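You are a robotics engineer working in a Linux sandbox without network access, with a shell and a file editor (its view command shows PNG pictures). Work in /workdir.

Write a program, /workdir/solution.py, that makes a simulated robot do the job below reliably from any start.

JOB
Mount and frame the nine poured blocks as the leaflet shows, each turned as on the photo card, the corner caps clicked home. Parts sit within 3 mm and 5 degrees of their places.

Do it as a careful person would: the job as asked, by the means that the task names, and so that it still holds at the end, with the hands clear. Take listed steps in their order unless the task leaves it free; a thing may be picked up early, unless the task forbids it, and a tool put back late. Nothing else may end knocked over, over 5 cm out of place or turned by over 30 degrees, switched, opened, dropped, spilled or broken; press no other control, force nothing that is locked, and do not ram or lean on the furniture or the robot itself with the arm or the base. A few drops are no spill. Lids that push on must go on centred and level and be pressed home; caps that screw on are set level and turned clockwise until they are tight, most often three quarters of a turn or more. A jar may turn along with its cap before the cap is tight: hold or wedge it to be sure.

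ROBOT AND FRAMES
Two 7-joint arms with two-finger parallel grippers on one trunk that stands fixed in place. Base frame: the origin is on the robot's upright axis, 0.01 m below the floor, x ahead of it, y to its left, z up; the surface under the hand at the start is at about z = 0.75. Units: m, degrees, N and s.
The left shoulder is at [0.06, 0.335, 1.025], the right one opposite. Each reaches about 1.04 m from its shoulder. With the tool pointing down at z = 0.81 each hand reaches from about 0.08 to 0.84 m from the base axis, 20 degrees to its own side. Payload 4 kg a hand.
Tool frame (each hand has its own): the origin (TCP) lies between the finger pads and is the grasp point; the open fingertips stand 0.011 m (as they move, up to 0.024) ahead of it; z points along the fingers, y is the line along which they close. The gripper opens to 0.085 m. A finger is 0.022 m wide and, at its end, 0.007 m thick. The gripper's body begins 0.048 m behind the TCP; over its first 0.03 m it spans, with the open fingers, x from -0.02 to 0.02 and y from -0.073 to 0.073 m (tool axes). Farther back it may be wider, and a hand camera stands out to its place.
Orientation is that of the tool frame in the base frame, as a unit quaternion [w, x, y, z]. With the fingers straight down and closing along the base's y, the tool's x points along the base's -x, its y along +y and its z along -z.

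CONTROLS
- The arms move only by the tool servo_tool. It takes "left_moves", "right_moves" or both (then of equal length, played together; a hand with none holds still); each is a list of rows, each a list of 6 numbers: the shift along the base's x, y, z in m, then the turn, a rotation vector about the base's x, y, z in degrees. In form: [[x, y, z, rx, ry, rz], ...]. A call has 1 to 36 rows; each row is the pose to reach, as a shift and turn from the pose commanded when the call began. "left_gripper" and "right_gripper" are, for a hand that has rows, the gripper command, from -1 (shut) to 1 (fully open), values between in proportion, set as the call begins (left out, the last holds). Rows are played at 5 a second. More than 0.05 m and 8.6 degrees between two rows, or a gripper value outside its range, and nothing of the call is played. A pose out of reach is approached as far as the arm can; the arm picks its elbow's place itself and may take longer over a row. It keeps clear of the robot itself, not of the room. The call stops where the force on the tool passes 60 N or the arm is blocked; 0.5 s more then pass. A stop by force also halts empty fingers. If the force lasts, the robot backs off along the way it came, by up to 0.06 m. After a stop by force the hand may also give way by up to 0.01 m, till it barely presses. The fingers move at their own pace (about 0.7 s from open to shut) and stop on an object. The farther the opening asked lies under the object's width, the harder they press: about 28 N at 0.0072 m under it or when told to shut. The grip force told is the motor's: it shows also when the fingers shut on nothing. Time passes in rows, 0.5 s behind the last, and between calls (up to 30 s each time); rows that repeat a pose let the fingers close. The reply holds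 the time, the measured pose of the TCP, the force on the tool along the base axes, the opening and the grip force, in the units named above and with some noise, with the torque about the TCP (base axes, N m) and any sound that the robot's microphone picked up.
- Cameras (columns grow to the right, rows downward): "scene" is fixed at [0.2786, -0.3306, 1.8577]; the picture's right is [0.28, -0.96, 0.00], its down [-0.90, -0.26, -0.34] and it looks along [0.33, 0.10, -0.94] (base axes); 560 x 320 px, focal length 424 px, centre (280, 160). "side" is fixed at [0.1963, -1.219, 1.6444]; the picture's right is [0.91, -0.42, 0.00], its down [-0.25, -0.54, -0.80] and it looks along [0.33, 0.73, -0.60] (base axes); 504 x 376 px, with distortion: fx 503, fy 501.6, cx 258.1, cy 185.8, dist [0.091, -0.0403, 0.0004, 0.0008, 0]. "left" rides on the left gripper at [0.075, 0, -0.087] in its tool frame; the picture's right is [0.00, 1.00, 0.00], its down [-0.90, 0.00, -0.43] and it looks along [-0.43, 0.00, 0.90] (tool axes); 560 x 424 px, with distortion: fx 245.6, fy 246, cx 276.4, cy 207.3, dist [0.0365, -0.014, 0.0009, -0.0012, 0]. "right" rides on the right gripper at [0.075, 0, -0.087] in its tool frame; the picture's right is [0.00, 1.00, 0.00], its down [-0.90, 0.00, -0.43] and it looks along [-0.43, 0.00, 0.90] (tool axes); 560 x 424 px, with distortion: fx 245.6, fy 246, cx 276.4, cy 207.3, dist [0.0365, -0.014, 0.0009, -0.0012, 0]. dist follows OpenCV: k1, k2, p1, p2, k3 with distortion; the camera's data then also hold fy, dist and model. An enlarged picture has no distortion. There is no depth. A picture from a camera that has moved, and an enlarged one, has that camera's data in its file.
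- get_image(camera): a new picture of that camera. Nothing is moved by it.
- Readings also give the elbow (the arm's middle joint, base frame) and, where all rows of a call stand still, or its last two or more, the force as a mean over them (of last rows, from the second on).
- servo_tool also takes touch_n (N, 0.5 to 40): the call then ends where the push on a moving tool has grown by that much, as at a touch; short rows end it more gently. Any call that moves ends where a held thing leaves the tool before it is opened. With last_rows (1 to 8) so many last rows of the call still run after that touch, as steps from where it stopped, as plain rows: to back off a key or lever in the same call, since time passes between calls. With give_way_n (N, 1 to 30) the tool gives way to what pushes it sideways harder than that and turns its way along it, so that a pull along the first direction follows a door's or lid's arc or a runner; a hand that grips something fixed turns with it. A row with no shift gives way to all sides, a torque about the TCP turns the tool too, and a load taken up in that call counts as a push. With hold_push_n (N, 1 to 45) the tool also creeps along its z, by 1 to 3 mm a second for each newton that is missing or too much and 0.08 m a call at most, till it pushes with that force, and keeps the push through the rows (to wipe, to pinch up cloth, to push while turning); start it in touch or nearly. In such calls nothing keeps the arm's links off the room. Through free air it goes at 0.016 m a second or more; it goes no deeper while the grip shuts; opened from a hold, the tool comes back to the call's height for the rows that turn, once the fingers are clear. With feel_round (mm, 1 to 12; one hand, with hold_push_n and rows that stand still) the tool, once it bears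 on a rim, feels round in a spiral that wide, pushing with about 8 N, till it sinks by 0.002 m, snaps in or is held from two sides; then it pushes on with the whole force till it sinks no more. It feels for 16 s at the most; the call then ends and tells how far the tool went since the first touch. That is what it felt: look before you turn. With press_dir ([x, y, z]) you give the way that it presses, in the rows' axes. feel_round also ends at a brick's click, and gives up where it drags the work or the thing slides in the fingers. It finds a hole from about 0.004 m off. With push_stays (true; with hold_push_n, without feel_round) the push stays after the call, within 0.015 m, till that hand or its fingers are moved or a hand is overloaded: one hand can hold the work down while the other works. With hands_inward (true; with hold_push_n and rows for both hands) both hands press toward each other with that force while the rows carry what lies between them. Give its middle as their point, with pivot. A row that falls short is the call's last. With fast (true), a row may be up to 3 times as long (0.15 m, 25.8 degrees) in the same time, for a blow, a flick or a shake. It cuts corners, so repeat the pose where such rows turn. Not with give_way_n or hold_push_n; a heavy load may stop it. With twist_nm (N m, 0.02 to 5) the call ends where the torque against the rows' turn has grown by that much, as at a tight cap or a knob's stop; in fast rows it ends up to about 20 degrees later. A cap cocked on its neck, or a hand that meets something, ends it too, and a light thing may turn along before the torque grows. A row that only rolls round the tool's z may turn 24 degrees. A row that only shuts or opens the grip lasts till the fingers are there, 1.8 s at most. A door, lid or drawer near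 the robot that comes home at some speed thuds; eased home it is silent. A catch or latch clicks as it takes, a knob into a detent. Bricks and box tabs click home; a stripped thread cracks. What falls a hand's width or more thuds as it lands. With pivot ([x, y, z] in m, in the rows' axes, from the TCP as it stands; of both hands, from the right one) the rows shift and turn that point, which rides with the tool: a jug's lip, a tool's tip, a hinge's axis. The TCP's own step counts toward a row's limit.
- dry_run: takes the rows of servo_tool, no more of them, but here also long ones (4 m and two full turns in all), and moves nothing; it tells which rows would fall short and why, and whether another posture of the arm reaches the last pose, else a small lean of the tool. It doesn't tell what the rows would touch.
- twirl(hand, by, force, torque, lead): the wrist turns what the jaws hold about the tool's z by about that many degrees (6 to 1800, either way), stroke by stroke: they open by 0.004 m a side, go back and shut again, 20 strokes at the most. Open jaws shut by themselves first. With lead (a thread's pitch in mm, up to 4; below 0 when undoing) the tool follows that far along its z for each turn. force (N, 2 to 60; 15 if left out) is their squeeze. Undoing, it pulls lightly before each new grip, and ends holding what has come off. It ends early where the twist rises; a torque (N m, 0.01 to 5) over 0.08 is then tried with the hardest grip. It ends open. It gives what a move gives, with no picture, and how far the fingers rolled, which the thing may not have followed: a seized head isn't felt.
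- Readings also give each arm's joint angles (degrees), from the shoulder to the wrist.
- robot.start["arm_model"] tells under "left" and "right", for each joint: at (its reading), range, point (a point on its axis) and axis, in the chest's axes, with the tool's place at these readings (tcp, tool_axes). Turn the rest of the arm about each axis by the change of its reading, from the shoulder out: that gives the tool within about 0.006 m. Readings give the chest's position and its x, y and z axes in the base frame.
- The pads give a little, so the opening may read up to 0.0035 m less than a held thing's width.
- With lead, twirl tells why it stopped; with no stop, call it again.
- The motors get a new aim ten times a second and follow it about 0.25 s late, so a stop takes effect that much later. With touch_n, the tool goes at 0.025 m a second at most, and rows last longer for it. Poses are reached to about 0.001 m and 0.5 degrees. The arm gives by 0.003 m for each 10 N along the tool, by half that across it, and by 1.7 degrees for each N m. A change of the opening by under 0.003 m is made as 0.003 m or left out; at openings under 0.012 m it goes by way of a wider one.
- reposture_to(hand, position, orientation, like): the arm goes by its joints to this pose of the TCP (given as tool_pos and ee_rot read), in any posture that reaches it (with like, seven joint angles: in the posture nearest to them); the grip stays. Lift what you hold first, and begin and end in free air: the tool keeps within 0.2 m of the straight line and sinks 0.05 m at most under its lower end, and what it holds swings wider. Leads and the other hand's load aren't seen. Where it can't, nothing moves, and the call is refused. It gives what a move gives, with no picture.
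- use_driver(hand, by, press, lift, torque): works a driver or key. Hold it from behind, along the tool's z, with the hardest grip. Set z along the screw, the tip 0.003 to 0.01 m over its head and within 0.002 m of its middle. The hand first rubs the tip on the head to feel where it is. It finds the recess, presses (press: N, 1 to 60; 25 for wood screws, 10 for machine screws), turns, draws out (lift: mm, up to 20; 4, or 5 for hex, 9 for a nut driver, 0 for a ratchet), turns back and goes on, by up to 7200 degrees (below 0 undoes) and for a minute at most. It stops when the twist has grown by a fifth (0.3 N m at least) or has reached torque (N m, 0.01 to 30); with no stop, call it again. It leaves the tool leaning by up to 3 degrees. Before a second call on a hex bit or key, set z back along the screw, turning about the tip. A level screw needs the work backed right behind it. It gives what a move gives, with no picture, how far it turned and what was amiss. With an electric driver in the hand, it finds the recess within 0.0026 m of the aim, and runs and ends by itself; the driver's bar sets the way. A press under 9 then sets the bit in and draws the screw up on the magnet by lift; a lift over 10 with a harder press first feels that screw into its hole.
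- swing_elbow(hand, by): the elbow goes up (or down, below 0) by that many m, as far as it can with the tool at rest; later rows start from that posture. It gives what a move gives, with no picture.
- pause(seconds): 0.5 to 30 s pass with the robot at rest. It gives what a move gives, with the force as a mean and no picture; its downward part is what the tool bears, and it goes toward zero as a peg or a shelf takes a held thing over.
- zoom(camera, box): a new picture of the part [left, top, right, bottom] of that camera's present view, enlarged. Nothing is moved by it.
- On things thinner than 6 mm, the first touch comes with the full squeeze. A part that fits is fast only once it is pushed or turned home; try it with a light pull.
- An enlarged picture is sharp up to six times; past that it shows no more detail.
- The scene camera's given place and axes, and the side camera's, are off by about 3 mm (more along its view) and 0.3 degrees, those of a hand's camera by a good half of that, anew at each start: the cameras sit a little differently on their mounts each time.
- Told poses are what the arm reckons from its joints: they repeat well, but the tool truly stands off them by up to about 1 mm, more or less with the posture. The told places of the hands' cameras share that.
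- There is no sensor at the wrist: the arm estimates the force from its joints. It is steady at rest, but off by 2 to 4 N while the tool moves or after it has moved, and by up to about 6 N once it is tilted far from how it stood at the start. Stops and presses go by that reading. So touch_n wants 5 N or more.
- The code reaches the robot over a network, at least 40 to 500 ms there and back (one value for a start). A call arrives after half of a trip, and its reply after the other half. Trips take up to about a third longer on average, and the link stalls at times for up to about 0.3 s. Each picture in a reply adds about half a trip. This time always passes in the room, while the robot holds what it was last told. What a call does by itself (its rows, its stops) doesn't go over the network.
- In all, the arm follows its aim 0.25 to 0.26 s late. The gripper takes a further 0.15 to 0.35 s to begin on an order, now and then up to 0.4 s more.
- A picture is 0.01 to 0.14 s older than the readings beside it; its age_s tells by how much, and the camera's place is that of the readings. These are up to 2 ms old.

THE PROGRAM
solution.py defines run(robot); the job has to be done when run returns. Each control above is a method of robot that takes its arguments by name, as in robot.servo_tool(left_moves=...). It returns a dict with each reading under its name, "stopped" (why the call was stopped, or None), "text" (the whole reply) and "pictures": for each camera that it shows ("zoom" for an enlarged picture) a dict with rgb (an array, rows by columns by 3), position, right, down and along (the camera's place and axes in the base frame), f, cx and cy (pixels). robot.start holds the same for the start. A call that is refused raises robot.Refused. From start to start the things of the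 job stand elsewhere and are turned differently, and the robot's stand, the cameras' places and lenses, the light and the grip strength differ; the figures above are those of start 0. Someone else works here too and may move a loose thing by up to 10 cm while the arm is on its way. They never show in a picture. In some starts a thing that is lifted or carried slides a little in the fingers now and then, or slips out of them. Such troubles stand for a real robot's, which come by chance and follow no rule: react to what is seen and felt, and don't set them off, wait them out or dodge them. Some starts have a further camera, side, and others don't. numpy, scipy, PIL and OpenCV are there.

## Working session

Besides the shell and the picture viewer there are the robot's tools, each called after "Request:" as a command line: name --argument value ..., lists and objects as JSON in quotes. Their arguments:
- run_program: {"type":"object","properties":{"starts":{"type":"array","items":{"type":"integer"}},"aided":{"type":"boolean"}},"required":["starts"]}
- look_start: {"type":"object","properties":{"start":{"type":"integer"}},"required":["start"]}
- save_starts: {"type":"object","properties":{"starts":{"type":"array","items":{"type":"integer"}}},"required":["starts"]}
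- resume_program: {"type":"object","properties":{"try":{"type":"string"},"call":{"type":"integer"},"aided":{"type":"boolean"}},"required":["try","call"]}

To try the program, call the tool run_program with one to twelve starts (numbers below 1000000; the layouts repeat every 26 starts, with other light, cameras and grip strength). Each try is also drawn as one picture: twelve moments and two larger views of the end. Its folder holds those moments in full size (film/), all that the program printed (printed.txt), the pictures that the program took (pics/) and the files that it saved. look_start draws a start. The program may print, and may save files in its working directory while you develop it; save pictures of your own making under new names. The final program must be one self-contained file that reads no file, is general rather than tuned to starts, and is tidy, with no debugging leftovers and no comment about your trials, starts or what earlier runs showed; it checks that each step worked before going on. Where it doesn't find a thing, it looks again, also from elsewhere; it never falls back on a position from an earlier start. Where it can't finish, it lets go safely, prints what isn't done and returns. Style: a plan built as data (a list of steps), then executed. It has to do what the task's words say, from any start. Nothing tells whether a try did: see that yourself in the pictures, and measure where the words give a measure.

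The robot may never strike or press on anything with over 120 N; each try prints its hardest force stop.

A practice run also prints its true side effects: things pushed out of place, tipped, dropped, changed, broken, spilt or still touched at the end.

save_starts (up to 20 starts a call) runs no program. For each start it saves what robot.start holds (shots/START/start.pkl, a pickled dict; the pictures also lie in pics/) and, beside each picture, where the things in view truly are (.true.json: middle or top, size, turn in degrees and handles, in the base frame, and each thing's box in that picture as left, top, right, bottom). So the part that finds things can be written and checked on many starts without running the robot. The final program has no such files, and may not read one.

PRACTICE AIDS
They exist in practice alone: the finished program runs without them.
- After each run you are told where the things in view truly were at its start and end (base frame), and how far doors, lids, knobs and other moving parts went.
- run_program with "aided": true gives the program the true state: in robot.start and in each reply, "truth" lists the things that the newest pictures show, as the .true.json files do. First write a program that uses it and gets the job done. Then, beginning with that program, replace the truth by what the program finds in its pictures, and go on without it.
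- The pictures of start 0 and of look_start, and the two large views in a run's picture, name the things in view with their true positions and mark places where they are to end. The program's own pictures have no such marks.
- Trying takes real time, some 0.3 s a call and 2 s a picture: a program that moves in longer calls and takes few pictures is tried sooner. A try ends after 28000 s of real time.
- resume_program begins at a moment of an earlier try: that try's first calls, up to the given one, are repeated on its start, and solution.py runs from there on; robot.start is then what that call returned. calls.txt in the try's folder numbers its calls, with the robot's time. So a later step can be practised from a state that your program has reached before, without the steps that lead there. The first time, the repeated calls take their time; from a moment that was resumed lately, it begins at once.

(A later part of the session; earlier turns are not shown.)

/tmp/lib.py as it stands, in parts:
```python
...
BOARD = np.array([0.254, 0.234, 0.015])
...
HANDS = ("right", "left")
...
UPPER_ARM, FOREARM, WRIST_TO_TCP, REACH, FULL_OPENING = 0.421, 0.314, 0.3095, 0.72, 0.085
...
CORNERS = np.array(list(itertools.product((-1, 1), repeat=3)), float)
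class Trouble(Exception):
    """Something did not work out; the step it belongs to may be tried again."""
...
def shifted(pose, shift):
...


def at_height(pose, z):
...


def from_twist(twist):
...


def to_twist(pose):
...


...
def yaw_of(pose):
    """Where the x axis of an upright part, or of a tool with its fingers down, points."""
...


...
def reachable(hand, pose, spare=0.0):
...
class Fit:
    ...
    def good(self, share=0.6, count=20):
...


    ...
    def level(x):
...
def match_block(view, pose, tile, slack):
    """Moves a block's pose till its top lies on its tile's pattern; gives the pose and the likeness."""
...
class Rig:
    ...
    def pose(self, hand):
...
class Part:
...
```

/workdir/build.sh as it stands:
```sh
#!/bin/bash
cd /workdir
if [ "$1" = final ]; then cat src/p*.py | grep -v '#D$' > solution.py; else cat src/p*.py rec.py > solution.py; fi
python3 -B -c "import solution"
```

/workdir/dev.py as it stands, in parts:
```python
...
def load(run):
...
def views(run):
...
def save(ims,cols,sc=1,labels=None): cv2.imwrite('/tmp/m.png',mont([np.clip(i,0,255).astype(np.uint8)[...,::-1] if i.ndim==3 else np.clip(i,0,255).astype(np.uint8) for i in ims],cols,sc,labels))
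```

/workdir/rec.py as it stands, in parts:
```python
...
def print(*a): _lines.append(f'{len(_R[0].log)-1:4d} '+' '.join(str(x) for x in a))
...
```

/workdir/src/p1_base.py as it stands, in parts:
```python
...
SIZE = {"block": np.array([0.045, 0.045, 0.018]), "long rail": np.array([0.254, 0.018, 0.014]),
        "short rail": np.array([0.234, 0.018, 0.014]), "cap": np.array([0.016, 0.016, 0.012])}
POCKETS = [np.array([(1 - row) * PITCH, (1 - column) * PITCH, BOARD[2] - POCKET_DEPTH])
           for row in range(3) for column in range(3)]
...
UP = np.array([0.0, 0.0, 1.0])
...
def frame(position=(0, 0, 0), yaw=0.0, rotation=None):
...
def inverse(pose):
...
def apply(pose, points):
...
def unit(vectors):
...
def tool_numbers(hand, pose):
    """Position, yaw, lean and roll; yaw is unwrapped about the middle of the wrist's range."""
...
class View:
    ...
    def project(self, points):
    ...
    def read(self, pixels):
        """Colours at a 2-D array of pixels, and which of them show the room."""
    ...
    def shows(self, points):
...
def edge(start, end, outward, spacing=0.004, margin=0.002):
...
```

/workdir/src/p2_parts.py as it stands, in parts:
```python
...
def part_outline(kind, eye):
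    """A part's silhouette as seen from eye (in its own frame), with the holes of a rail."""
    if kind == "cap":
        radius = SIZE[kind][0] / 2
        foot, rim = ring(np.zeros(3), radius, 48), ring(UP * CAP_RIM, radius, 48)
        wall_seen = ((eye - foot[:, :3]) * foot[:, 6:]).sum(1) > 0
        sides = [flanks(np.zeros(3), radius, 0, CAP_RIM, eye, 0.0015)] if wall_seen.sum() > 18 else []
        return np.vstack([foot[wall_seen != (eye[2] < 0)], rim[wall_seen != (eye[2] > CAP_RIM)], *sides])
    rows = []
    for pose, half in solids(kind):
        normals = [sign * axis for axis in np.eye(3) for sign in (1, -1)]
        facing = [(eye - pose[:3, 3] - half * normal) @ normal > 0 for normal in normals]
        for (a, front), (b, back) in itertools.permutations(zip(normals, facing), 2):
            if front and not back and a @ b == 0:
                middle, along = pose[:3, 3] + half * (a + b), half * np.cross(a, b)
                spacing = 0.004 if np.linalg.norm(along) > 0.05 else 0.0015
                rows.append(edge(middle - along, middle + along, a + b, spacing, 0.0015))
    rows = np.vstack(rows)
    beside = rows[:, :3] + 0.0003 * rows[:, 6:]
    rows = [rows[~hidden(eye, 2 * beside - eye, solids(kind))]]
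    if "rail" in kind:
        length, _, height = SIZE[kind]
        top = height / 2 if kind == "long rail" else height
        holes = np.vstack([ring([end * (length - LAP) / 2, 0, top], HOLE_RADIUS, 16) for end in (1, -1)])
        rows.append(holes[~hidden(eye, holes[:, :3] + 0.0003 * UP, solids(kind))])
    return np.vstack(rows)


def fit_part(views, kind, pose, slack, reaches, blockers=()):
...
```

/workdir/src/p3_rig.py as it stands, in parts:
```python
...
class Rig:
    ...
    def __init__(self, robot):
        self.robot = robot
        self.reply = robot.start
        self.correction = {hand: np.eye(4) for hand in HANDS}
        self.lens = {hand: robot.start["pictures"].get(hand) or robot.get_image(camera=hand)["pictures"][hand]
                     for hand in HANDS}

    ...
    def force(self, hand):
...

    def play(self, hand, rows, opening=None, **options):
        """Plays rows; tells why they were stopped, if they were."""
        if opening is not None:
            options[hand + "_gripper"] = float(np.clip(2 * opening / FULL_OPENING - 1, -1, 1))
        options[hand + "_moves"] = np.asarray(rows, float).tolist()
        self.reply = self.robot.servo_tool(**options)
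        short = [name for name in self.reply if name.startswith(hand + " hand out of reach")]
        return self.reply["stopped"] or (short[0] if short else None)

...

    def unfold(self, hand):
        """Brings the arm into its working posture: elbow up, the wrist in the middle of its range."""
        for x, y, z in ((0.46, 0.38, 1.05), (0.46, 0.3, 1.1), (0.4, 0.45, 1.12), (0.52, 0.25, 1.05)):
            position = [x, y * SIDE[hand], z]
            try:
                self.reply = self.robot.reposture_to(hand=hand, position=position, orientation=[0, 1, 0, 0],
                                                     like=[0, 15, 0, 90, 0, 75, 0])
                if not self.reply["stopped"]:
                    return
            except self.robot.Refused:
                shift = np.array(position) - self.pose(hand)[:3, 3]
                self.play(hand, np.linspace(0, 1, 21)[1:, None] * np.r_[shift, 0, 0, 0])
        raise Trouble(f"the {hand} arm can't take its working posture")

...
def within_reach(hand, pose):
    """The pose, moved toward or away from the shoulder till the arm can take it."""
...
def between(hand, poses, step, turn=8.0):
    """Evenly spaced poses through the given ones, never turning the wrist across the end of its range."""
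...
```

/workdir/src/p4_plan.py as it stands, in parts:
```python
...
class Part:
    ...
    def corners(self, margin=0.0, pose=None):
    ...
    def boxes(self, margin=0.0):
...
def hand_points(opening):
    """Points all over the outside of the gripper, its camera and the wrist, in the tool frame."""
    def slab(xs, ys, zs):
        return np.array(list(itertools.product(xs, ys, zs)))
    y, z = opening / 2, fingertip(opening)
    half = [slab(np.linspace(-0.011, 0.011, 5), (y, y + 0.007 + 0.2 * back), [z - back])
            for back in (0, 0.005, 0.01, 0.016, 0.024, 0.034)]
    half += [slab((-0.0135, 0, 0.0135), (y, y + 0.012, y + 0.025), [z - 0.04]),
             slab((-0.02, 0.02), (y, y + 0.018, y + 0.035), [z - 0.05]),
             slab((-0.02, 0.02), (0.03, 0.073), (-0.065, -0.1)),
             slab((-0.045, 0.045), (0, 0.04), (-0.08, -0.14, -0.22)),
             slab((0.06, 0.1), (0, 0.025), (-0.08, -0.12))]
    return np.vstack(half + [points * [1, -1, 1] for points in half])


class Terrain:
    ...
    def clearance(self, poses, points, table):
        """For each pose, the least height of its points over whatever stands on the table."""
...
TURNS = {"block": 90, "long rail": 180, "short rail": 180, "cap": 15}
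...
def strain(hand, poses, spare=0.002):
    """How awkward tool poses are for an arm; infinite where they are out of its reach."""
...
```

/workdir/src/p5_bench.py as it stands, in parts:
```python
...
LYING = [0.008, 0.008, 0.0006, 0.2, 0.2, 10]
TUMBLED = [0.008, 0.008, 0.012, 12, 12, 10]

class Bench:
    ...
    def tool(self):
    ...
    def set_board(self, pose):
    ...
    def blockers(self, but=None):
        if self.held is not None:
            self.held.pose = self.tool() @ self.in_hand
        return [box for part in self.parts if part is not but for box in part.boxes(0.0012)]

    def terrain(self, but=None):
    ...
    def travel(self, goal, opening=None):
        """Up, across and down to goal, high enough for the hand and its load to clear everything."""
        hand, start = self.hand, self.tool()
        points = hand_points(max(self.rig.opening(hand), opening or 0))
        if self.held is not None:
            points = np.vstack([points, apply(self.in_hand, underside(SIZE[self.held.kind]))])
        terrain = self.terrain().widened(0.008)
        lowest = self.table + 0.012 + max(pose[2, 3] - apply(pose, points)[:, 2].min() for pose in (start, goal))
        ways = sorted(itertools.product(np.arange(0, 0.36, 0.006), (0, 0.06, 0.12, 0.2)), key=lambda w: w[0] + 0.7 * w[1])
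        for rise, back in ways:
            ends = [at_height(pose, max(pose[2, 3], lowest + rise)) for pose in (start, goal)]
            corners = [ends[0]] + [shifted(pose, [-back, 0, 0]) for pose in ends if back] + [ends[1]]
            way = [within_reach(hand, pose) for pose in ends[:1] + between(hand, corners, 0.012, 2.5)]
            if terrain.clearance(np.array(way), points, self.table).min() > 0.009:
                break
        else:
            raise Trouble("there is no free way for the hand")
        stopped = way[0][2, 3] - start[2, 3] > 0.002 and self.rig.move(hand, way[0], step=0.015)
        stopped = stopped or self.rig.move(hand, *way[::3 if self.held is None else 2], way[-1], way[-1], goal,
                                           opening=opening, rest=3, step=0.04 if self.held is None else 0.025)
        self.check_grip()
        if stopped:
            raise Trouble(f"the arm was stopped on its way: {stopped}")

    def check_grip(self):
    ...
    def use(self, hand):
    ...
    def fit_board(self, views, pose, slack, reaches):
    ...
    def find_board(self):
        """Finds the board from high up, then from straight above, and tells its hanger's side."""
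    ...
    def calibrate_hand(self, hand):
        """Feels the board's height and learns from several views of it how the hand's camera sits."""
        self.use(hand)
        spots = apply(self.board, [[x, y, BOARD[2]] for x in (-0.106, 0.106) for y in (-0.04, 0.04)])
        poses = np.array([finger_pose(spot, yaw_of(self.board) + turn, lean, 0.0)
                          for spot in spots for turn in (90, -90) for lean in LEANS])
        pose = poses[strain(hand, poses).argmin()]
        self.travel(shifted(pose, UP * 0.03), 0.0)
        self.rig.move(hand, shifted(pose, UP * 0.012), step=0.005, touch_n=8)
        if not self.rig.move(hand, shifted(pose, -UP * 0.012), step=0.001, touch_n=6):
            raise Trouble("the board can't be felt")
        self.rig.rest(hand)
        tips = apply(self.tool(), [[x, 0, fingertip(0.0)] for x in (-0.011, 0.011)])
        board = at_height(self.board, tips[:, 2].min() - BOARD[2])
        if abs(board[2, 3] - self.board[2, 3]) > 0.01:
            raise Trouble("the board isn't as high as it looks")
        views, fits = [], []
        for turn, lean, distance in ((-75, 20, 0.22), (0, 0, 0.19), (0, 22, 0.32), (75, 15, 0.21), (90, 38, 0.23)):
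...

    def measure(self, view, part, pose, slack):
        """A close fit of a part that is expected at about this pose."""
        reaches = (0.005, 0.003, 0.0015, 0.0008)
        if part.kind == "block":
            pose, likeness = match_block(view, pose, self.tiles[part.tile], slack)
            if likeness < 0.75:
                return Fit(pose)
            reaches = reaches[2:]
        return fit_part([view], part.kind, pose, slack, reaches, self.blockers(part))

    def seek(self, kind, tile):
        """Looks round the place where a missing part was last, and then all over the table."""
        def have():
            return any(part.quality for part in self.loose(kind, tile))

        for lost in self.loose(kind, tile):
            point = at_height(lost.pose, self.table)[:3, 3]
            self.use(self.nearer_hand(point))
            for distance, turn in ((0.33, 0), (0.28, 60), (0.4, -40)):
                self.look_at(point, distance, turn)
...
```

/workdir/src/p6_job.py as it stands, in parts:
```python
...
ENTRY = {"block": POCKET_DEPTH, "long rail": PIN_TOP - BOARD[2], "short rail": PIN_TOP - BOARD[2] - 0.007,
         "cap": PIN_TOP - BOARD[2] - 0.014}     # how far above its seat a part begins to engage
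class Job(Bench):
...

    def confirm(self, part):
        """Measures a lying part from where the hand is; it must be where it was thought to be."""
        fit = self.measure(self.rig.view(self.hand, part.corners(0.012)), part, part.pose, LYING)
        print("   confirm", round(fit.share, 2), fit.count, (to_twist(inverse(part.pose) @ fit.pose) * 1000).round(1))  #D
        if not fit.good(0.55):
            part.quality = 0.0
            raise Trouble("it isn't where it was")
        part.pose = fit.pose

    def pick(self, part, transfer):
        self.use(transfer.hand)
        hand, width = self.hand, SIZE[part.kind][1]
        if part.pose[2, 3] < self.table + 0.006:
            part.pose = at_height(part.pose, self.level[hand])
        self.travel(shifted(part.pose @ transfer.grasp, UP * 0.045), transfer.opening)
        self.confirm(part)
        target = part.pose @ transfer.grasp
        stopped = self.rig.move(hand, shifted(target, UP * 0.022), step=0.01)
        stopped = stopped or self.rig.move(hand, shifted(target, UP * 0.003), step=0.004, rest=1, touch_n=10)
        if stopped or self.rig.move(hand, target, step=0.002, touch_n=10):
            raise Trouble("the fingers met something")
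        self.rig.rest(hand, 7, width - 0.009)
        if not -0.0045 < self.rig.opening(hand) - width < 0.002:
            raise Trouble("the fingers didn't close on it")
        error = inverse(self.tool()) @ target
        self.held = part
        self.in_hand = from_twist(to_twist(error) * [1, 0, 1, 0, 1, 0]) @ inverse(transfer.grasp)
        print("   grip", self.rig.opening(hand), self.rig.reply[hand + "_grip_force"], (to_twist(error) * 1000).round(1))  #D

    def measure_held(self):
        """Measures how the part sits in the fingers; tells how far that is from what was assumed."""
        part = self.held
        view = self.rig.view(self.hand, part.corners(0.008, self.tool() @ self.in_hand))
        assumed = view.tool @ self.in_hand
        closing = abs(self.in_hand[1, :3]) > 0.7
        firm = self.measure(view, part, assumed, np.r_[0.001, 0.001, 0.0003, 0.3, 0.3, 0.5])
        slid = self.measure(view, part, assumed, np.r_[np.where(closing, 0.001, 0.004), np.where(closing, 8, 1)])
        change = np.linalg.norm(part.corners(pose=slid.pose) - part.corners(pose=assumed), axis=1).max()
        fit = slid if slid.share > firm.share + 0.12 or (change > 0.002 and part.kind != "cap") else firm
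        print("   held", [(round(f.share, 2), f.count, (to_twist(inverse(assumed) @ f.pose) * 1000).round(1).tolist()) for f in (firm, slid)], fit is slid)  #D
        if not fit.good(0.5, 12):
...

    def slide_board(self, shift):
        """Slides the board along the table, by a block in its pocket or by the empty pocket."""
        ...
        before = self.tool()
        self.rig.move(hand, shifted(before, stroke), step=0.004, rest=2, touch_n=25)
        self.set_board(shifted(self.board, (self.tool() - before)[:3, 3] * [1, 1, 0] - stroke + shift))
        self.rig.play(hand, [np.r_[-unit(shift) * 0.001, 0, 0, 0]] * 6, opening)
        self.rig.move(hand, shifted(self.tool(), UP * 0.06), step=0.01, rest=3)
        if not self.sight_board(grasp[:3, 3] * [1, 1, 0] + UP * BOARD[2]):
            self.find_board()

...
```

```bash
cd /workdir && python3 - <<'E'
from dev import *
log=load('runs/008_start9')
for c in (121,122,129,181):
    print(c,{k:v for k,v in log[c][1].items() if 'moves' not in k}); print('\n'.join(l for l in log[c][2]['text'].split('\n') if not l.startswith(('left','chest')))[:900])
for c in (120,124,126,134,150,268,272):
    t=log[c][2].get('truth')
    if t: print(c,[(x['name'],x.get('middle'),x.get('turn'),x.get('size')) for x in t if x['name'][:4] in('pink','whit')])
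print(log[124][2]['truth'][0])
E
grep -A40 "243 middle" runs/008_start9/log.txt | head -20
```

```text
121 {'touch_n': 7}
time_s: 269.8
right_tool_pos: [0.7109, -0.1434, 0.7766]
right_ee_rot: [0.002, 1.0, -0.016, -0.012]
right_wrist_force: [-4.1, -1.5, 5.0]
right_moment: [0.07, -0.36, 0.12]
right_width: 0.0451
right_grip_force: 19.7
right_joint angles: [21.5, 67.4, 18.8, 42.5, -18.2, 73.5, -10.3]
right_elbow: [0.424, -0.192, 1.1851]
right joints allow a turn about the tool's z of: [170.0, -200.0]
122 {'right_gripper': 0.17647058823529393}
time_s: 272.3
right_tool_pos: [0.7109, -0.1434, 0.7763]
right_ee_rot: [0.002, 1.0, -0.017, -0.014]
right_wrist_force: [-1.0, -0.7, -0.5]
right_mean force: [-0.96, -0.69, -0.51]
right_moment: [0.07, -0.31, 0.09]
right_width: 0.0499
right_grip_force: 0.1
right_joint angles: [21.5, 67.6, 18.8, 42.1, -18.2, 73.9, -10.3]
right_elbow: [0.425, -0.192, 1.1829]
right joints allow a turn about the tool's z of: [170.0, -200.0]
129 {'touch_n': 10}
time_s: 282.6
right_tool_pos: [0.709, -0.1426, 0.7801]
right_ee_rot: [0.003, 0.999, -0.016, 0.045]
right_wrist_force: [-5.3, -1.3, 10.8]
right_moment: [0.46, -0.39, 0.21]
right_width: 0.056
right_grip_force: 2.0
right_joint angles: [24.3, 61.6, 18.8, 55.8, -17.1, 60.0, -9.5]
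right_elbow: [0.4009, -0.182, 1.223]
right joints allow a turn about the tool's z of: [180.0, -210.0]
181 {'touch_n': 7}
time_s: 356.5
right_tool_pos: [0.7088, -0.2056, 0.7773]
right_ee_rot: [-0.003, 1.0, -0.019, -0.009]
right_wrist_force: [-1.8, 1.1, 0.6]
right_moment: [-0.18, -0.23, 0.1]
right_width: 0.0448
right_grip_force: 23.8
right_joint angles: [16.9, 64.1, 17.9, 50.2, -17.7, 68.8, -4.3]
right_elbow: [0.4241, -0.225, 1.2069]
right joints allow a turn about the tool's z of: [180.0, -200.0]
stopped in row 9 (right hand): the force on the tool changed by as much as was asked; the commanded pose now lies on the row's line, as far along as the tool got
120 [('pink poured block', None, None, [0.045, 0.045, 0.018]), ('white poured block', None, None, [0.045, 0.045, 0.018])]
124 [('pink poured block', None, None, [0.045, 0.045, 0.018]), ('white poured block', None, None, [0.045, 0.045, 0.018])]
126 [('pink poured block', None, None, [0.045, 0.045, 0.018]), ('white poured block', None, None, [0.045, 0.045, 0.018])]
134 [('pink poured block', None, None, [0.045, 0.045, 0.018]), ('white poured block', None, None, [0.045, 0.045, 0.018])]
150 [('pink poured block', None, None, [0.045, 0.045, 0.018]), ('white poured block', None, None, [0.045, 0.045, 0.018])]
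268 [('pink poured block', None, None, [0.045, 0.045, 0.018]), ('white poured block', None, None, [0.045, 0.045, 0.018])]
272 [('pink poured block', None, None, [0.045, 0.045, 0.018]), ('white poured block', None, None, [0.045, 0.045, 0.018])]
{'name': 'backing board', 'centre': [0.659, -0.142, 0.755], 'size': [0.234, 0.277, 0.036], 'yaw': -92.0, 'tilt': 0, 'foot_top_z': [0.737, 0.773]}
 243 middle middle block: it can't be made out in the fingers
 245    held [(0.0, 0, [-0.4, -0.3, 0.3, 1.0, 5.8, 10.3]), (0.0, 0, [-1.2, -2.6, 2.0, -27.3, 45.4, 28.2])] True
 249 middle middle block 472.9
 251   route 0.1 right [  0.45   -0.124   0.766 105.177  -5.009   0.083] 0.061 seat
 253    confirm 0.79 112 [-0.5 -0.1 -0.5  2.2  2.4 -5.3]
 257    grip 0.0451 23.4 [-0.3 -0.3  0.1 -0.2 -3.4  7.4]
 261    board 0.86 193 [ 0.5  0.6  0.2 -0.1  0.1 -1.3]
 262    held [(0.0, 0, [-0.3, -0.3, 0.3, 4.0, 12.1, 5.3]), (0.0, 0, [-0.4, -0.5, 0.4, 5.0, 33.8, 11.1])] False
 262 middle middle block: it can't be made out in the fingers
 264    held [(0.0, 0, [-0.4, 0.0, -0.5, 7.0, 9.4, -14.4]), (0.0, 0, [-7.7, -0.4, -6.6, 27.2, 108.4, 0.6])] True
 268 middle middle block 514.0
 270   route 0.0 right [ 0.451 -0.149  0.766 14.295 -0.008  0.037] 0.061 seat
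 272    confirm 0.0 0 [ -0.7   2.9   2.3   3.2   0.6 445.7]
 272 middle middle block: it isn't where it was
 274 middle middle block 527.2
 278   route 0.0 right [ 0.401 -0.134  0.767 15.887 -5.078  0.109] 0.061 seat
 280    confirm 0.87 123 [-0.5  1.1 -0.8  1.4  2.7 15.8]
 284    grip 0.0448 20.0 [ 0.5 -0.   0.1  4.1 -0.1  0.1]
 288    board 0.87 196 [-0.2  0.   0.2 -0.1  0.1  0.9]
 289    held [(0.0, 0, [-1.5, -0.2, -0.4, 1.8, 12.7, -3.3]), (0.0, 0, [1.7, -0.3, 2.5, 12.1, -21.4, 14.6])] True
```

```bash
cd /workdir && python3 - <<'E'
p='src/p2_parts.py'; s=open(p).read()
s=s.replace('''                spacing = 0.004 if np.linalg.norm(along) > 0.05 else 0.0015
                rows.append(edge(middle - along, middle + along, a + b, spacing, 0.0015))
    rows = np.vstack(rows)
    beside = rows[:, :3] + 0.0003 * rows[:, 6:]
''','''                grazing = unit(np.cross(along, eye - middle))
                middle += ROUNDING[kind] * (grazing * np.sign(grazing @ (a + b)) - a - b)
                spacing = 0.004 if np.linalg.norm(along) > 0.05 else 0.0015
                rows.append(edge(middle - along, middle + along, a + b, spacing, 0.002))
    rows = np.vstack(rows)
    beside = rows[:, :3] + 0.0008 * rows[:, 6:]
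''')
open(p,'w').write(s)
p='src/p1_base.py'; s=open(p).read()
s=s.replace('POCKETS = [','ROUNDING = {"block": 0.001, "long rail": 0.0, "short rail": 0.0}\nPOCKETS = [')
open(p,'w').write(s)
E
cat >> dev.py <<'E'
NAMES=['purple','pink','red','blue','white','orange','teal','green','yellow']
def true_parts(truth):
    out=[]
    for t in truth or []:
        n=t['name']; k='block' if 'block' in n else n.split()[0]+' rail' if 'rail' in n else 'cap' if 'cap' in n else None
        if k: out.append(Part(k,frame(np.array(t['centre'])-UP*SIZE[k][2]/2,t['yaw']+(90 if k=='block' else 0)),NAMES.index(n.split()[0]) if k=='block' else None,t['tilt']))
    return out
def draw(v,pose,rows,col=(0,255,0),sc=1,im=None):
    im=cv2.resize(v.rgb,None,fx=sc,fy=sc,interpolation=cv2.INTER_CUBIC) if im is None else im
    P=apply(pose,rows[:,:3])
    for p in (v.project(P[v.shows(P)])+.5)*sc-.5: cv2.circle(im,tuple(int(round(x*16)) for x in p),16,col,-1,cv2.LINE_AA,4)
    return im
E
cat > t3.py <<'E'
from dev import *
V={v.call:v for v in views('runs/008_start9')}
sel=[(60,0),(96,1),(152,2),(200,3),(253,4),(280,4),(94,0),(124,1),(150,1),(198,2),(69,0),(76,0),(105,1),(161,2),(209,3),(243,4),(262,4),(289,4)]
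for r in (0,.0006,.001,.0015):
  lib.ROUNDING['block']=r; out=[]
  for c,k in sel:
    v=V[c]; p=[p for p in true_parts(v.truth) if p.tile==k][0]
    f=fit_part([v],'block',p.pose,[.004,.004,.001,.3,.3,3],(0.004,.002,.001))
    f=fit_part([v],'block',f.pose,[.004,.004,.004,8,8,3],(.0015,.0008,.0006))
    d=f.pose[:3,3]-v.eye; d0=p.pose[:3,3]-v.eye
    out.append([f.share,(np.linalg.norm(d)-np.linalg.norm(d0))*1000,tool_numbers('right',inverse(f.pose)@v.tool)[4]-tool_numbers('right',v.tool)[4]])
  print(r); print(np.array(out).T.round(1))
lib.ROUNDING['block']=0.0
ims=[]
for c,k in [(124,1),(105,1)]:
    v=V[c]; p=[p for p in true_parts(v.truth) if p.tile==k][0]
    f=fit_part([v],'block',p.pose,[.004,.004,.004,.1,.1,3],(0.004,.002,.001,.0006))
    ims.append(draw(v,f.pose,part_outline('block',apply(inverse(f.pose),v.eye)),sc=1.5)); print(v.rgb.shape)
save(ims,2)
E
python3 t3.py
```

```text
0
[[ 0.9  0.9  0.8  0.9  1.   1.   0.9  0.8  0.7  0.8  0.8  1.   1.   1.   0.8  1.   1.   1. ]
 [ 6.1  6.   5.7  5.3  4.7  4.7  4.4  4.6  4.9  4.6  2.9  3.8  4.6  3.9 -3.4  4.1  4.4  3.7]
 [-3.9  3.3 -2.3 -2.7 -2.5 -2.  -4.2 -5.3 -4.1 -6.8  4.6 -0.1 -0.9 -1.4  0.5 -1.5 -1.3 -1.7]]
0.0006
[[ 1.   0.9  0.9  1.   1.   1.   0.9  0.9  0.8  0.9  0.8  1.   1.   1.   0.8  1.   1.   1. ]
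 [ 5.1  4.3  4.8  4.2  3.9  4.   3.6  3.5  4.7  3.6  2.   3.   3.8  3.1 -4.3  3.4  3.7  3. ]
 [-2.7  1.1 -0.9 -0.8 -1.2 -0.8 -3.  -4.6 -5.7 -6.   5.3  0.6 -0.2 -0.7  1.  -0.6 -0.5 -0.9]]
0.001
[[ 1.   1.   1.   1.   1.   1.   1.   0.9  0.8  0.9  0.8  1.   1.   1.   0.8  1.   1.   1. ]
 [ 4.5  3.5  4.2  3.6  3.4  3.5  3.1  2.7  4.2  3.1 -1.5  2.5  3.3  2.5 -4.8  3.   3.3  2.6]
 [-1.8  1.  -0.   0.1 -0.5  0.  -2.2 -4.  -4.8 -5.1  0.3  1.1  0.2 -0.3  1.4 -0.1  0.  -0.4]]
0.0015
[[ 1.   1.   1.   1.   1.   1.   0.9  1.   0.8  0.9  0.8  1.   1.   1.   0.8  1.   1.   1. ]
 [ 3.9  2.8  3.5  2.9  2.8  2.9  2.5  2.1  3.4  2.6 -1.9  1.8  2.6  1.9 -5.6  2.4  2.6  1.9]
 [-0.6  1.8  0.9  0.7  0.4  1.1 -1.1 -2.9 -3.7 -4.   1.1  1.7  0.8  0.3  1.6  0.4  0.6  0.2]]
(420, 560, 3)
(420, 560, 3)
```

View /tmp/m.png

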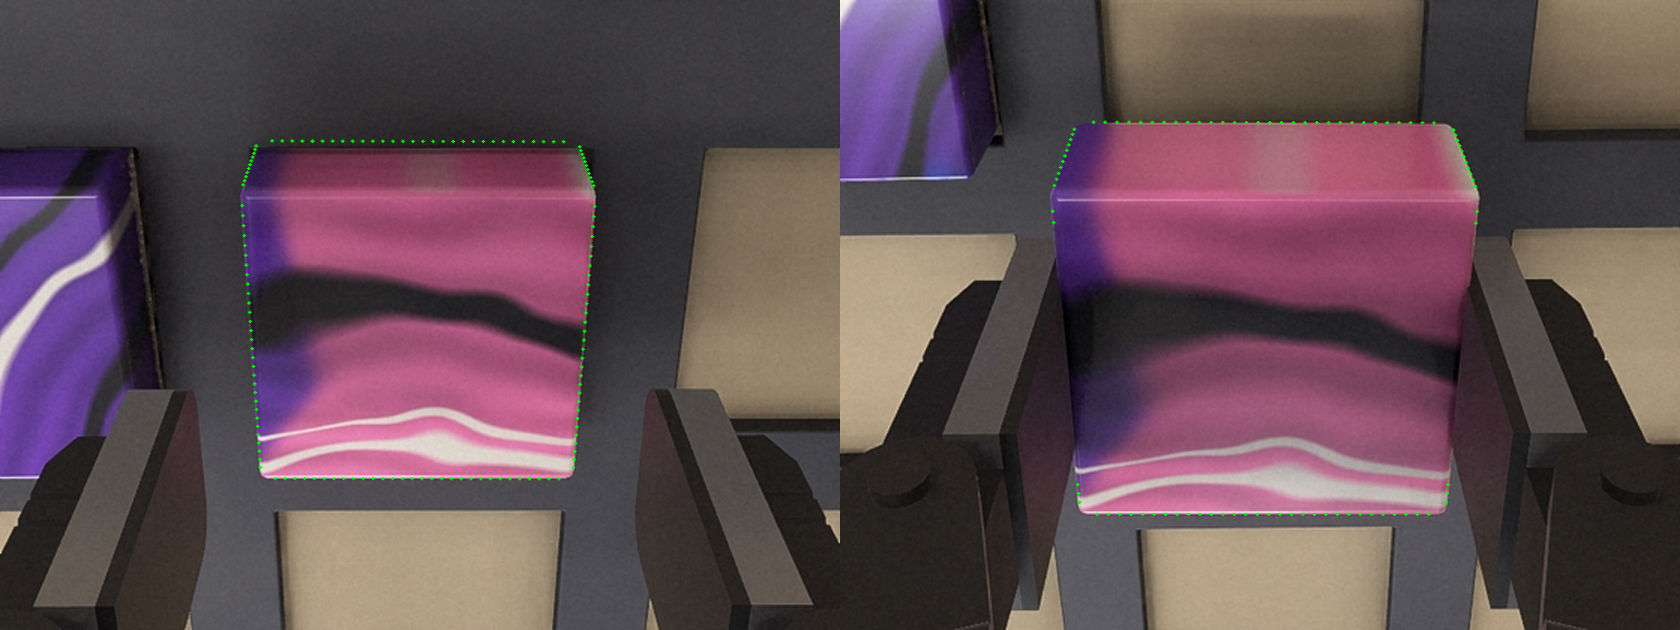

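```bash
cd /workdir && python3 - <<'E'
p='src/p3_rig.py'; s=open(p).read()
s=s.replace('''        self.correction = {hand: np.eye(4) for hand in HANDS}
''','''        self.aim = {hand: self.pose(hand) for hand in HANDS}    # the commanded poses, which rows start from
        self.correction = {hand: np.eye(4) for hand in HANDS}
''')
a=s.index('    def play('); b=s.index('    def unfold(')
s=s[:a]+'''    def play(self, hand, poses, opening=None, **options):
        """Plays one row for each pose; tells why they were stopped, if they were."""
        start = self.aim[hand]
        if opening is not None:
            options[hand + "_gripper"] = float(np.clip(2 * opening / FULL_OPENING - 1, -1, 1))
        options[hand + "_moves"] = [np.r_[(pose - start)[:3, 3], np.degrees(to_twist(pose @ inverse(start))[3:])].tolist()
                                    for pose in poses]
        self.reply = self.robot.servo_tool(**options)
        stopped = self.reply["stopped"] or next((name for name in self.reply if "out of reach" in name), None)
        self.aim[hand] = poses[-1]
        if stopped:
            here = self.pose(hand)
            line = between(hand, [start, *poses], 0.0002) if "touch_n" in options else [here]
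            self.aim[hand] = min(line, key=lambda pose: np.linalg.norm((pose - here)[:3, 3]))
        return stopped

    def rest(self, hand, rows=3, opening=None, **options):
        return self.play(hand, [self.aim[hand]] * rows, opening, **options)

    def move(self, hand, *poses, opening=None, step=0.04, rest=0, **options):
        """Goes through the poses; tells why it was stopped, if it was."""
        path = between(hand, [self.aim[hand], *poses], step)
        path += path[-1:] * rest
        for first in range(0, len(path), 36):
            stopped = self.play(hand, path[first:first + 36], opening, **options)
            if stopped:
                return stopped
        return None

    def glide(self, hand, *poses, **options):
        """A move that comes to rest in free air, where the arm's wandering about its aim can be averaged."""
        stopped = self.move(hand, *poses, rest=3, **options)
        error = to_twist(inverse(self.aim[hand]) @ self.pose(hand))
        usual = np.linalg.norm(error[:3]) < 0.002 and np.linalg.norm(error[3:]) < 0.02
        self.aim[hand] = self.aim[hand] @ from_twist(error * (0.25 if usual else 1.0))
        return stopped

    def lift(self, hand, by, step=0.008):
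        return self.glide(hand, shifted(self.aim[hand], UP * by), step=step)

    def lower(self, hand, by, force, step=0.001):
        return self.move(hand, shifted(self.aim[hand], -UP * by), step=step, rest=1, touch_n=force)

'''+s[b:]
s=s.replace('''                if not self.reply["stopped"]:
                    return
            except self.robot.Refused:
                shift = np.array(position) - self.pose(hand)[:3, 3]
                self.play(hand, np.linspace(0, 1, 21)[1:, None] * np.r_[shift, 0, 0, 0])
''','''                self.aim[hand] = self.pose(hand)
                if not self.reply["stopped"]:
                    return
            except self.robot.Refused:
                shift = np.array(position) - self.aim[hand][:3, 3]
                self.play(hand, [shifted(self.aim[hand], shift * part) for part in np.linspace(0.05, 1, 20)])
''')
open(p,'w').write(s)

p='src/p4_plan.py'; s=open(p).read()
s=s.replace("y + 0.007 + 0.2 * back","y + 0.007 + 0.3 * back")
open(p,'w').write(s)

p='src/p5_bench.py'; s=open(p).read()
s=s.replace("hand, start = self.hand, self.tool()\n        points","hand, start = self.hand, self.rig.aim[self.hand]\n        points")
s=s.replace('''self.rig.move(hand, *way[::3 if self.held is None else 2], way[-1], way[-1], goal,
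                                           opening=opening, rest=3, step''','''self.rig.glide(hand, *way[::3 if self.held is None else 2], way[-1], way[-1], goal,
                                            opening=opening, step''')
s=s.replace('''        return [box for part in self.parts if part is not but for box in part.boxes(0.0012)]
''','''        boxes = [box for part in self.parts if part is not but for box in part.boxes(0.0012)]
        return boxes if but is None else boxes + [(self.board @ frame(UP * BOARD / 2), BOARD / 2 - 0.001)]
''')
a=s.index('    def measure('); b=s.index('    def seek(')
s=s[:a]+'''    def measure(self, view, part, pose, tight, wide):
        """A close fit of a part: within the tight slack of its expected pose, unless a wide one fits much better."""
        def fit(start, slack, reaches):
            return fit_part([view], part.kind, start, slack, reaches, blockers)

        blockers = self.blockers(part)
        close = max((fit(pose, tight, reaches) for reaches in ((0.0012, 0.0008), (0.003, 0.0015, 0.0008))),
                    key=lambda option: option.share)
        if close.share > 0.9:
            return close
        spread = np.r_[wide[:3], np.radians(wide[3:])]
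        starts = [pose @ from_twist(sign * row) for row in np.diag(spread)[np.array(wide) > [0.002] * 3 + [2] * 3]
                  for sign in (-1, 1)]
        if part.kind == "block":
            starts.append(match_block(view, pose, self.tiles[part.tile], wide)[0])
        best = max((fit(start, wide, (0.004, 0.003, 0.0015, 0.0008)) for start in [pose] + starts),
                   key=lambda option: option.share * min(option.count, 15 + close.count))
        print("      measure", [(round(f.share, 2), f.count, (to_twist(inverse(pose) @ f.pose) * 1000).round(1).tolist()) for f in (close, best)])  #D
        return best if best.share > close.share + 0.12 else close

'''+s[b:]
s=s.replace("        self.rig.move(hand, shifted(pose, UP * 0.012), step=0.005, touch_n=8)\n        if not self.rig.move(hand, shifted(pose, -UP * 0.012), step=0.001, touch_n=6):","        self.rig.lower(hand, 0.018, 8, 0.005)\n        if not self.rig.lower(hand, 0.026, 6):")
s=s.replace("TUMBLED = ","STILL = [0.0015, 0.0015, 0.0004, 0.2, 0.2, 1]\nTUMBLED = ")
open(p,'w').write(s)

p='src/p6_job.py'; s=open(p).read()
a=s.index('    def confirm('); b=s.index('    def slide_board(')
s=s[:a]+'''    def confirm(self, part):
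        """Measures a lying part from where the hand is; it must be where it was thought to be."""
        view = self.rig.view(self.hand, part.corners(0.012))
        fit = self.measure(view, part, part.pose, STILL, np.multiply(LYING, [0.5, 0.5, 1, 1, 1, 0.3]))
        print("   confirm", round(fit.share, 2), fit.count, (to_twist(inverse(part.pose) @ fit.pose) * 1000).round(1))  #D
        if not fit.good(0.6):
            part.quality = 0.0
            raise Trouble("it isn't where it was")
        part.pose = fit.pose

    def pick(self, part, transfer):
        self.use(transfer.hand)
        hand, width = self.hand, SIZE[part.kind][1]
        if part.pose[2, 3] < self.table + 0.006:
            part.pose = at_height(part.pose, self.level[hand])
        self.travel(shifted(part.pose @ transfer.grasp, UP * 0.045), transfer.opening)
        self.confirm(part)
        target = part.pose @ transfer.grasp
        self.rig.move(hand, shifted(target, UP * 0.022), step=0.01)
        self.rig.move(hand, shifted(target, UP * 0.003), target, step=0.004, rest=2, touch_n=8)
        if self.tool()[2, 3] - target[2, 3] > 0.002:
            part.quality = 0.0
            raise Trouble("the fingers met something")
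        self.rig.rest(hand, 7, width - 0.009)
        if not -0.0045 < self.rig.opening(hand) - width < 0.002:
            part.quality = 0.0
            raise Trouble("the fingers didn't close on it")
        error = inverse(self.tool()) @ target
        self.held = part
        self.in_hand = from_twist(to_twist(error) * [1, 0, 1, 0, 1, 0]) @ inverse(transfer.grasp)
        print("   grip", self.rig.opening(hand), self.rig.reply[hand + "_grip_force"], (to_twist(error) * 1000).round(1))  #D

    def measure_held(self):
        """Measures how the part sits in the fingers; tells how far that is from what was assumed."""
        part = self.held
        view = self.rig.view(self.hand, part.corners(0.008, self.tool() @ self.in_hand))
        assumed = view.tool @ self.in_hand
        closing = abs(self.in_hand[1, :3]) > 0.7
        fit = self.measure(view, part, assumed, [0.001, 0.001, 0.0003, 0.3, 0.3, 0.5],
                           np.r_[np.where(closing, 0.001, 0.004), np.where(closing, 8, 1)])
        print("   held", round(fit.share, 2), fit.count, (to_twist(inverse(assumed) @ fit.pose) * 1000).round(1))  #D
        if not fit.good(0.5, 12):
            raise Trouble("it can't be made out in the fingers")
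        self.in_hand = inverse(view.tool) @ fit.pose
        return np.linalg.norm(part.corners(pose=fit.pose) - part.corners(pose=assumed), axis=1).max()

    def release(self):
        part, hand = self.held, self.hand
        part.pose, self.held = self.tool() @ self.in_hand, None
        self.rig.play(hand, [at_height(self.rig.aim[hand], self.tool()[2, 3])] * 6, SIZE[part.kind][1] + 0.005)
        self.rig.lift(hand, 0.04)

    def set_down(self, pose):
        """Sets the held part down on the table."""
        part, pose = self.held, at_height(pose, self.level[self.hand])
        self.travel(shifted(pose @ inverse(self.in_hand), UP * 0.02))
        try:
            self.measure_held()
        except Trouble:
            part.quality = 0.0
        self.rig.move(self.hand, shifted(pose @ inverse(self.in_hand), UP * 0.008), step=0.004, touch_n=10)
        self.rig.lower(self.hand, 0.015, 6)
        self.check_grip()
        self.release()
        part.pose = frame(np.r_[part.pose[:2, 3], pose[2, 3]], yaw_of(part.pose))

    def let_go(self):
        """Leaves the hand empty and above the things."""
        if self.held is not None:
            stops = self.stops(self.held)
            stops = np.concatenate([stops @ frame(yaw=turn) for turn in range(0, 360, max(TURNS[self.held.kind], 45))])
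            tools = stops @ inverse(self.in_hand)
            cost = strain(self.hand, tools) + 8 * np.linalg.norm((tools - self.tool())[:, :2, 3], axis=1)
            if np.isfinite(cost).any():
                return self.set_down(stops[cost.argmin()])
            self.rig.lower(self.hand, self.tool()[2, 3] - self.table, 6, 0.003)
            self.held.quality = 0.0
            self.release()
        elif self.tool()[2, 3] < self.table + 0.06:
            self.rig.rest(self.hand, 5, self.rig.opening(self.hand) + 0.006)
            self.rig.lift(self.hand, 0.05)

    # -- fitting

    def sight_board(self, near):
        """Measures the board from where the hand is, most closely round a point on it."""
        views = [self.rig.view(self.hand), self.rig.view(self.hand, apply(self.board, near + CORNERS * [0.035, 0.035, 0.01]))]
        fit = self.fit_board(views, self.board, [0.004, 0.004, 0.0005, 0.02, 0.02, 2], (0.005, 0.003, 0.0015, 0.0008))
        print("   board", round(fit.share, 2), fit.count, (to_twist(inverse(self.board) @ fit.pose) * 1000).round(1))  #D
        if fit.good(0.55, 30):
            self.set_board(fit.pose)
        return fit.good(0.55, 30)

    def hover(self, seat):
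        """Holds the part short of its seat, where the camera sees both, and measures them."""
        part = self.held
        for _ in range(3):
            self.set_board(at_height(self.board, self.level[self.hand]))
            target = self.board @ seat @ inverse(self.in_hand)
            ahead = frame(yaw=yaw_of(target))[:3, 0]
            back = 0.03 + 0.0008 * tool_numbers(self.hand, target)[4]
            height = (0.042 if part.kind == "block" else 0.052) - seat[2, 3]
            self.travel(within_reach(self.hand, shifted(target, UP * height - back * ahead)))
            focus = (self.board @ seat)[:3, 3] + ahead * (SIZE[part.kind][0] - SIZE[part.kind][1]) / 2
            if self.sight_board(apply(inverse(self.board), focus)):
                return self.measure_held()
            self.find_board()
        raise Trouble("the board can't be made out")

    def align(self, goal, height):
        """Holds the part at that height straight over its goal."""
        part, limit = self.held, 0.0007 if "rail" in self.held.kind else 0.0005
        for _ in range(5):
            if self.rig.glide(self.hand, shifted(goal, UP * height) @ inverse(self.in_hand), step=0.004, touch_n=10):
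                self.check_grip()
                raise Trouble("it met something on the way down")
            error = (part.corners(pose=self.tool() @ self.in_hand) - part.corners(pose=goal))[::2, :2]
            print("      align", (error.mean(0) * 1000).round(2), round(abs(error).max() * 1000, 2))  #D
            if np.linalg.norm(error, axis=1).max() < limit:
                return
        if abs(error).max() > 0.002:
            raise Trouble("the arm doesn't get there")

    def insert(self, seat):
        """Puts the held part into its seat; tells whether it went in."""
        part, hand = self.held, self.hand
        self.hover(seat)
        goal = self.board @ seat
        target = goal @ inverse(self.in_hand)
        room = self.terrain().clearance(target, hand_points(SIZE[part.kind][1] + 0.003), self.table)
        if not reachable(hand, target, -0.006) or room < -0.001:
            raise Trouble("it sits badly in the fingers")
        self.rig.move(hand, at_height(target, max(self.tool()[2, 3], target[2, 3] + 0.024)), step=0.012)
        for _ in range(3):
            self.align(goal, ENTRY[part.kind] + 0.002)
            if self.measure_held() < 0.0008:
                break
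        if "rail" in part.kind:
            stopped = self.rig.lower(hand, 0.008, 7)
            self.check_grip()
            if self.measure_held() > 0.0025 or stopped:
                self.rig.lift(hand, 0.02, 0.004)
                return False
        stopped = self.rig.lower(hand, (self.tool() @ self.in_hand - goal)[2, 3] + 0.004, 7)
        self.check_grip()
        above = (self.tool() @ self.in_hand - goal)[2, 3]
        print("   down", round(above * 1000, 1), bool(stopped), self.rig.force(hand))  #D
        if part.kind == "cap":
            if above < ENTRY["cap"] - 0.0015:
                self.press()
                self.rig.view(hand, part.corners(0.02, goal))  #D
                return True
        elif above < 0.0014:
            return True
        self.rig.lift(hand, ENTRY[part.kind] + 0.012, 0.004)
        return False

    def press(self):
        """Presses straight down, harder and harder, till there is a click; tells whether there was one."""
        for _ in range(25):
            self.rig.move(self.hand, shifted(self.rig.aim[self.hand], -UP * 0.0015), step=0.0008)
            print("      press", self.rig.aim[self.hand][2, 3].round(4), self.tool()[:3, 3], self.rig.force(self.hand), self.rig.opening(self.hand))  #D
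            if "click" in self.rig.reply["text"] or self.rig.force(self.hand)[2] > 48:
                break
        clicked = "click" in self.rig.reply["text"]
        self.rig.move(self.hand, at_height(self.rig.aim[self.hand], self.tool()[2, 3]), step=0.003)
        return clicked

    def sits(self, part, seat):
        """Whether a look shows the part in its seat."""
        goal = self.board @ seat
        view = self.rig.view(self.hand, part.corners(0.012, goal))
        fit = self.measure(view, part, goal, STILL, [0.003, 0.003, 0.003, 3, 3, 2])
        error = part.corners(pose=fit.pose) - part.corners(pose=goal)
        print("   sits", round(fit.share, 2), fit.count, (to_twist(inverse(goal) @ fit.pose) * 1000).round(1))  #D
        part.pose = fit.pose
        return fit.good(0.4) and abs(error[:, :2]).max() < 0.002 and error[:, 2].max() < 0.0025

'''+s[b:]
s=s.replace('''        self.rig.move(hand, shifted(before, stroke), step=0.004, rest=2, touch_n=25)''','''        self.rig.move(hand, shifted(self.rig.aim[hand], stroke), step=0.004, rest=2, touch_n=25)''')
s=s.replace('''        self.rig.play(hand, [np.r_[-unit(shift) * 0.001, 0, 0, 0]] * 6, opening)
        self.rig.move(hand, shifted(self.tool(), UP * 0.06), step=0.01, rest=3)
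''','''        self.rig.play(hand, [shifted(self.tool(), -unit(shift) * 0.001)] * 6, opening)
        self.rig.lift(hand, 0.06)
''')
open(p,'w').write(s)
E
./build.sh
```

```text
(no output)
```

Request:
run_program --starts '[9]' --aided true

```text
start 9: the program ran to its end; ended at 707 s after 222 calls; force stops 0; side effects: none; picture: runs/009_start9/film.png
truly, at the start (base frame, m): backing board middle [0.659, -0.142, 0.755], turned -92.0 degrees; purple poured block middle [0.425, -0.317, 0.746], turned 170.0 degrees; pink poured block middle [0.665, -0.38, 0.746], turned -140.0 degrees; red poured block middle [0.584, -0.307, 0.746], turned -70.0 degrees; blue poured block middle [0.685, -0.615, 0.746], turned 122.0 degrees; white poured block middle [0.57, -0.583, 0.746], turned 39.0 degrees; orange poured block middle [0.506, -0.404, 0.746], turned 123.0 degrees; teal poured block middle [0.664, -0.303, 0.746], turned -155.0 degrees; green poured block middle [0.69, -0.506, 0.746], turned -46.0 degrees; yellow poured block middle [0.781, -0.363, 0.746], turned -2.0 degrees; long frame rail middle [0.659, 0.0, 0.744], turned -3.0 degrees; short frame rail middle [0.638, 0.047, 0.744], turned -7.0 degrees; long frame rail middle [0.66, 0.116, 0.744], turned -1.0 degrees; short frame rail middle [0.613, 0.202, 0.744], turned -176.0 degrees; corner cap middle [0.908, 0.243, 0.743], turned -85.0 degrees; corner cap middle [0.68, 0.339, 0.743], turned -32.0 degrees
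truly, at the end (base frame, m): backing board middle [0.66, -0.142, 0.755], turned -92.0 degrees; purple poured block middle [0.712, -0.101, 0.76], turned -92.0 degrees; pink poured block middle [0.665, -0.38, 0.746], turned -140.0 degrees; red poured block middle [0.584, -0.307, 0.746], turned -70.0 degrees; blue poured block middle [0.685, -0.615, 0.746], turned 122.0 degrees; white poured block middle [0.57, -0.583, 0.746], turned 39.0 degrees; orange poured block middle [0.506, -0.404, 0.746], turned 123.0 degrees; teal poured block middle [0.664, -0.303, 0.746], turned -155.0 degrees; green poured block middle [0.69, -0.506, 0.746], turned -46.0 degrees; yellow poured block middle [0.781, -0.363, 0.746], turned -2.0 degrees; long frame rail middle [0.659, 0.0, 0.744], turned -3.0 degrees; short frame rail middle [0.638, 0.047, 0.744], turned -7.0 degrees; long frame rail middle [0.66, 0.116, 0.744], turned -1.0 degrees; short frame rail middle [0.613, 0.202, 0.744], turned -176.0 degrees; corner cap middle [0.908, 0.243, 0.743], turned -85.0 degrees; corner cap middle [0.68, 0.339, 0.743], turned -32.0 degrees
proached as far as the arm can
 201 top left block: the arm was stopped on its way: right hand out of reach, approached as far as the arm can
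 206 top left block: the arm was stopped on its way: right hand out of reach, approached as far as the arm can
 211 top left block: the arm was stopped on its way: right hand out of reach, approached as far as the arm can
 216 top left block: the arm was stopped on its way: right hand out of reach, approached as far as the arm can
 221 top left block: the arm was stopped on its way: right hand out of reach, approached as far as the arm can
 222 Not done: top left block; top middle block; top right block; middle left block; middle middle block; middle right block; bottom left block; bottom middle block; bottom right block; left rail; right rail; top rail; bottom rail; top left cap; top right cap; bottom left cap; bottom right cap; put the board back
```

```bash
cd /workdir && sed -n 5,85p runs/009_start9/log.txt | cut -c1-200
```

```text
  58 bring the board within reach 169.1
  58 top left block 169.1
  58   route 0.8 right [  0.426  -0.317   0.761 -10.349  -0.007   0.005] 0.061 seat
  60    confirm 0.99 141 [ 0.4 -0.9 -1.   2.   0.1  2.3]
  63    grip 0.0448 23.1 [-0.2 -0.   0.  -2.   0.   0. ]
  67    board 0.97 345 [-0.1  0.3  0.1 -0.1  0.1  0.1]
  68    held 1.0 88 [-0.1  0.3  1.3 -6.5 -1.  -3.2]
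  69    !! {'stopped': 'stopped in row 3 (right hand): the held thing left the tool; the commanded pose is now the measured one'}
  70 top left block: it slipped out of the fingers
  72 top left block 199.6
 129 top left block: it isn't to be seen
 129 top left block 392.2
 186 top left block: it isn't to be seen
 186 top left block 591.0
 191    !! {'right hand out of reach, approached as far as the arm can': 'row 13 (row 13: joint 1 at its end (1 is at the shoulder); short by 0.004 m and 1.0 degrees)'}
 191 top left block: the arm was stopped on its way: right hand out of reach, approached as far as the arm can
 191 top left block 610.1
 196    !! {'right hand out of reach, approached as far as the arm can': 'row 14 (row 14: joint 1 at its end (1 is at the shoulder); short by 0.013 m and 7.0 degrees)'}
 196 top left block: the arm was stopped on its way: right hand out of reach, approached as far as the arm can
 196 top left block 625.3
 201    !! {'right hand out of reach, approached as far as the arm can': 'row 14 (row 14: joint 1 at its end (1 is at the shoulder); short by 0.013 m and 7.0 degrees)'}
 201 top left block: the arm was stopped on its way: right hand out of reach, approached as far as the arm can
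 201 top left block 640.6
 206    !! {'right hand out of reach, approached as far as the arm can': 'row 14 (row 14: joint 1 at its end (1 is at the shoulder); short by 0.013 m and 6.0 degrees)'}
 206 top left block: the arm was stopped on its way: right hand out of reach, approached as far as the arm can
 206 top left block 655.9
 211    !! {'right hand out of reach, approached as far as the arm can': 'row 14 (row 14: joint 1 at its end (1 is at the shoulder); short by 0.013 m and 6.0 degrees)'}
 211 top left block: the arm was stopped on its way: right hand out of reach, approached as far as the arm can
 211 top left block 671.1
 216    !! {'right hand out of reach, approached as far as the arm can': 'row 14 (row 14: joint 1 at its end (1 is at the shoulder); short by 0.013 m and 7.0 degrees)'}
 216 top left block: the arm was stopped on its way: right hand out of reach, approached as far as the arm can
 216 top left block 686.5
 221    !! {'right hand out of reach, approached as far as the arm can': 'row 14 (row 14: joint 1 at its end (1 is at the shoulder); short by 0.014 m and 7.0 degrees)'}
 221 top left block: the arm was stopped on its way: right hand out of reach, approached as far as the arm can
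 222 Not done: top left block; top middle block; top right block; middle left block; middle middle block; middle right block; bottom left block; bottom middle block; bottom right block; left rail; rig
```

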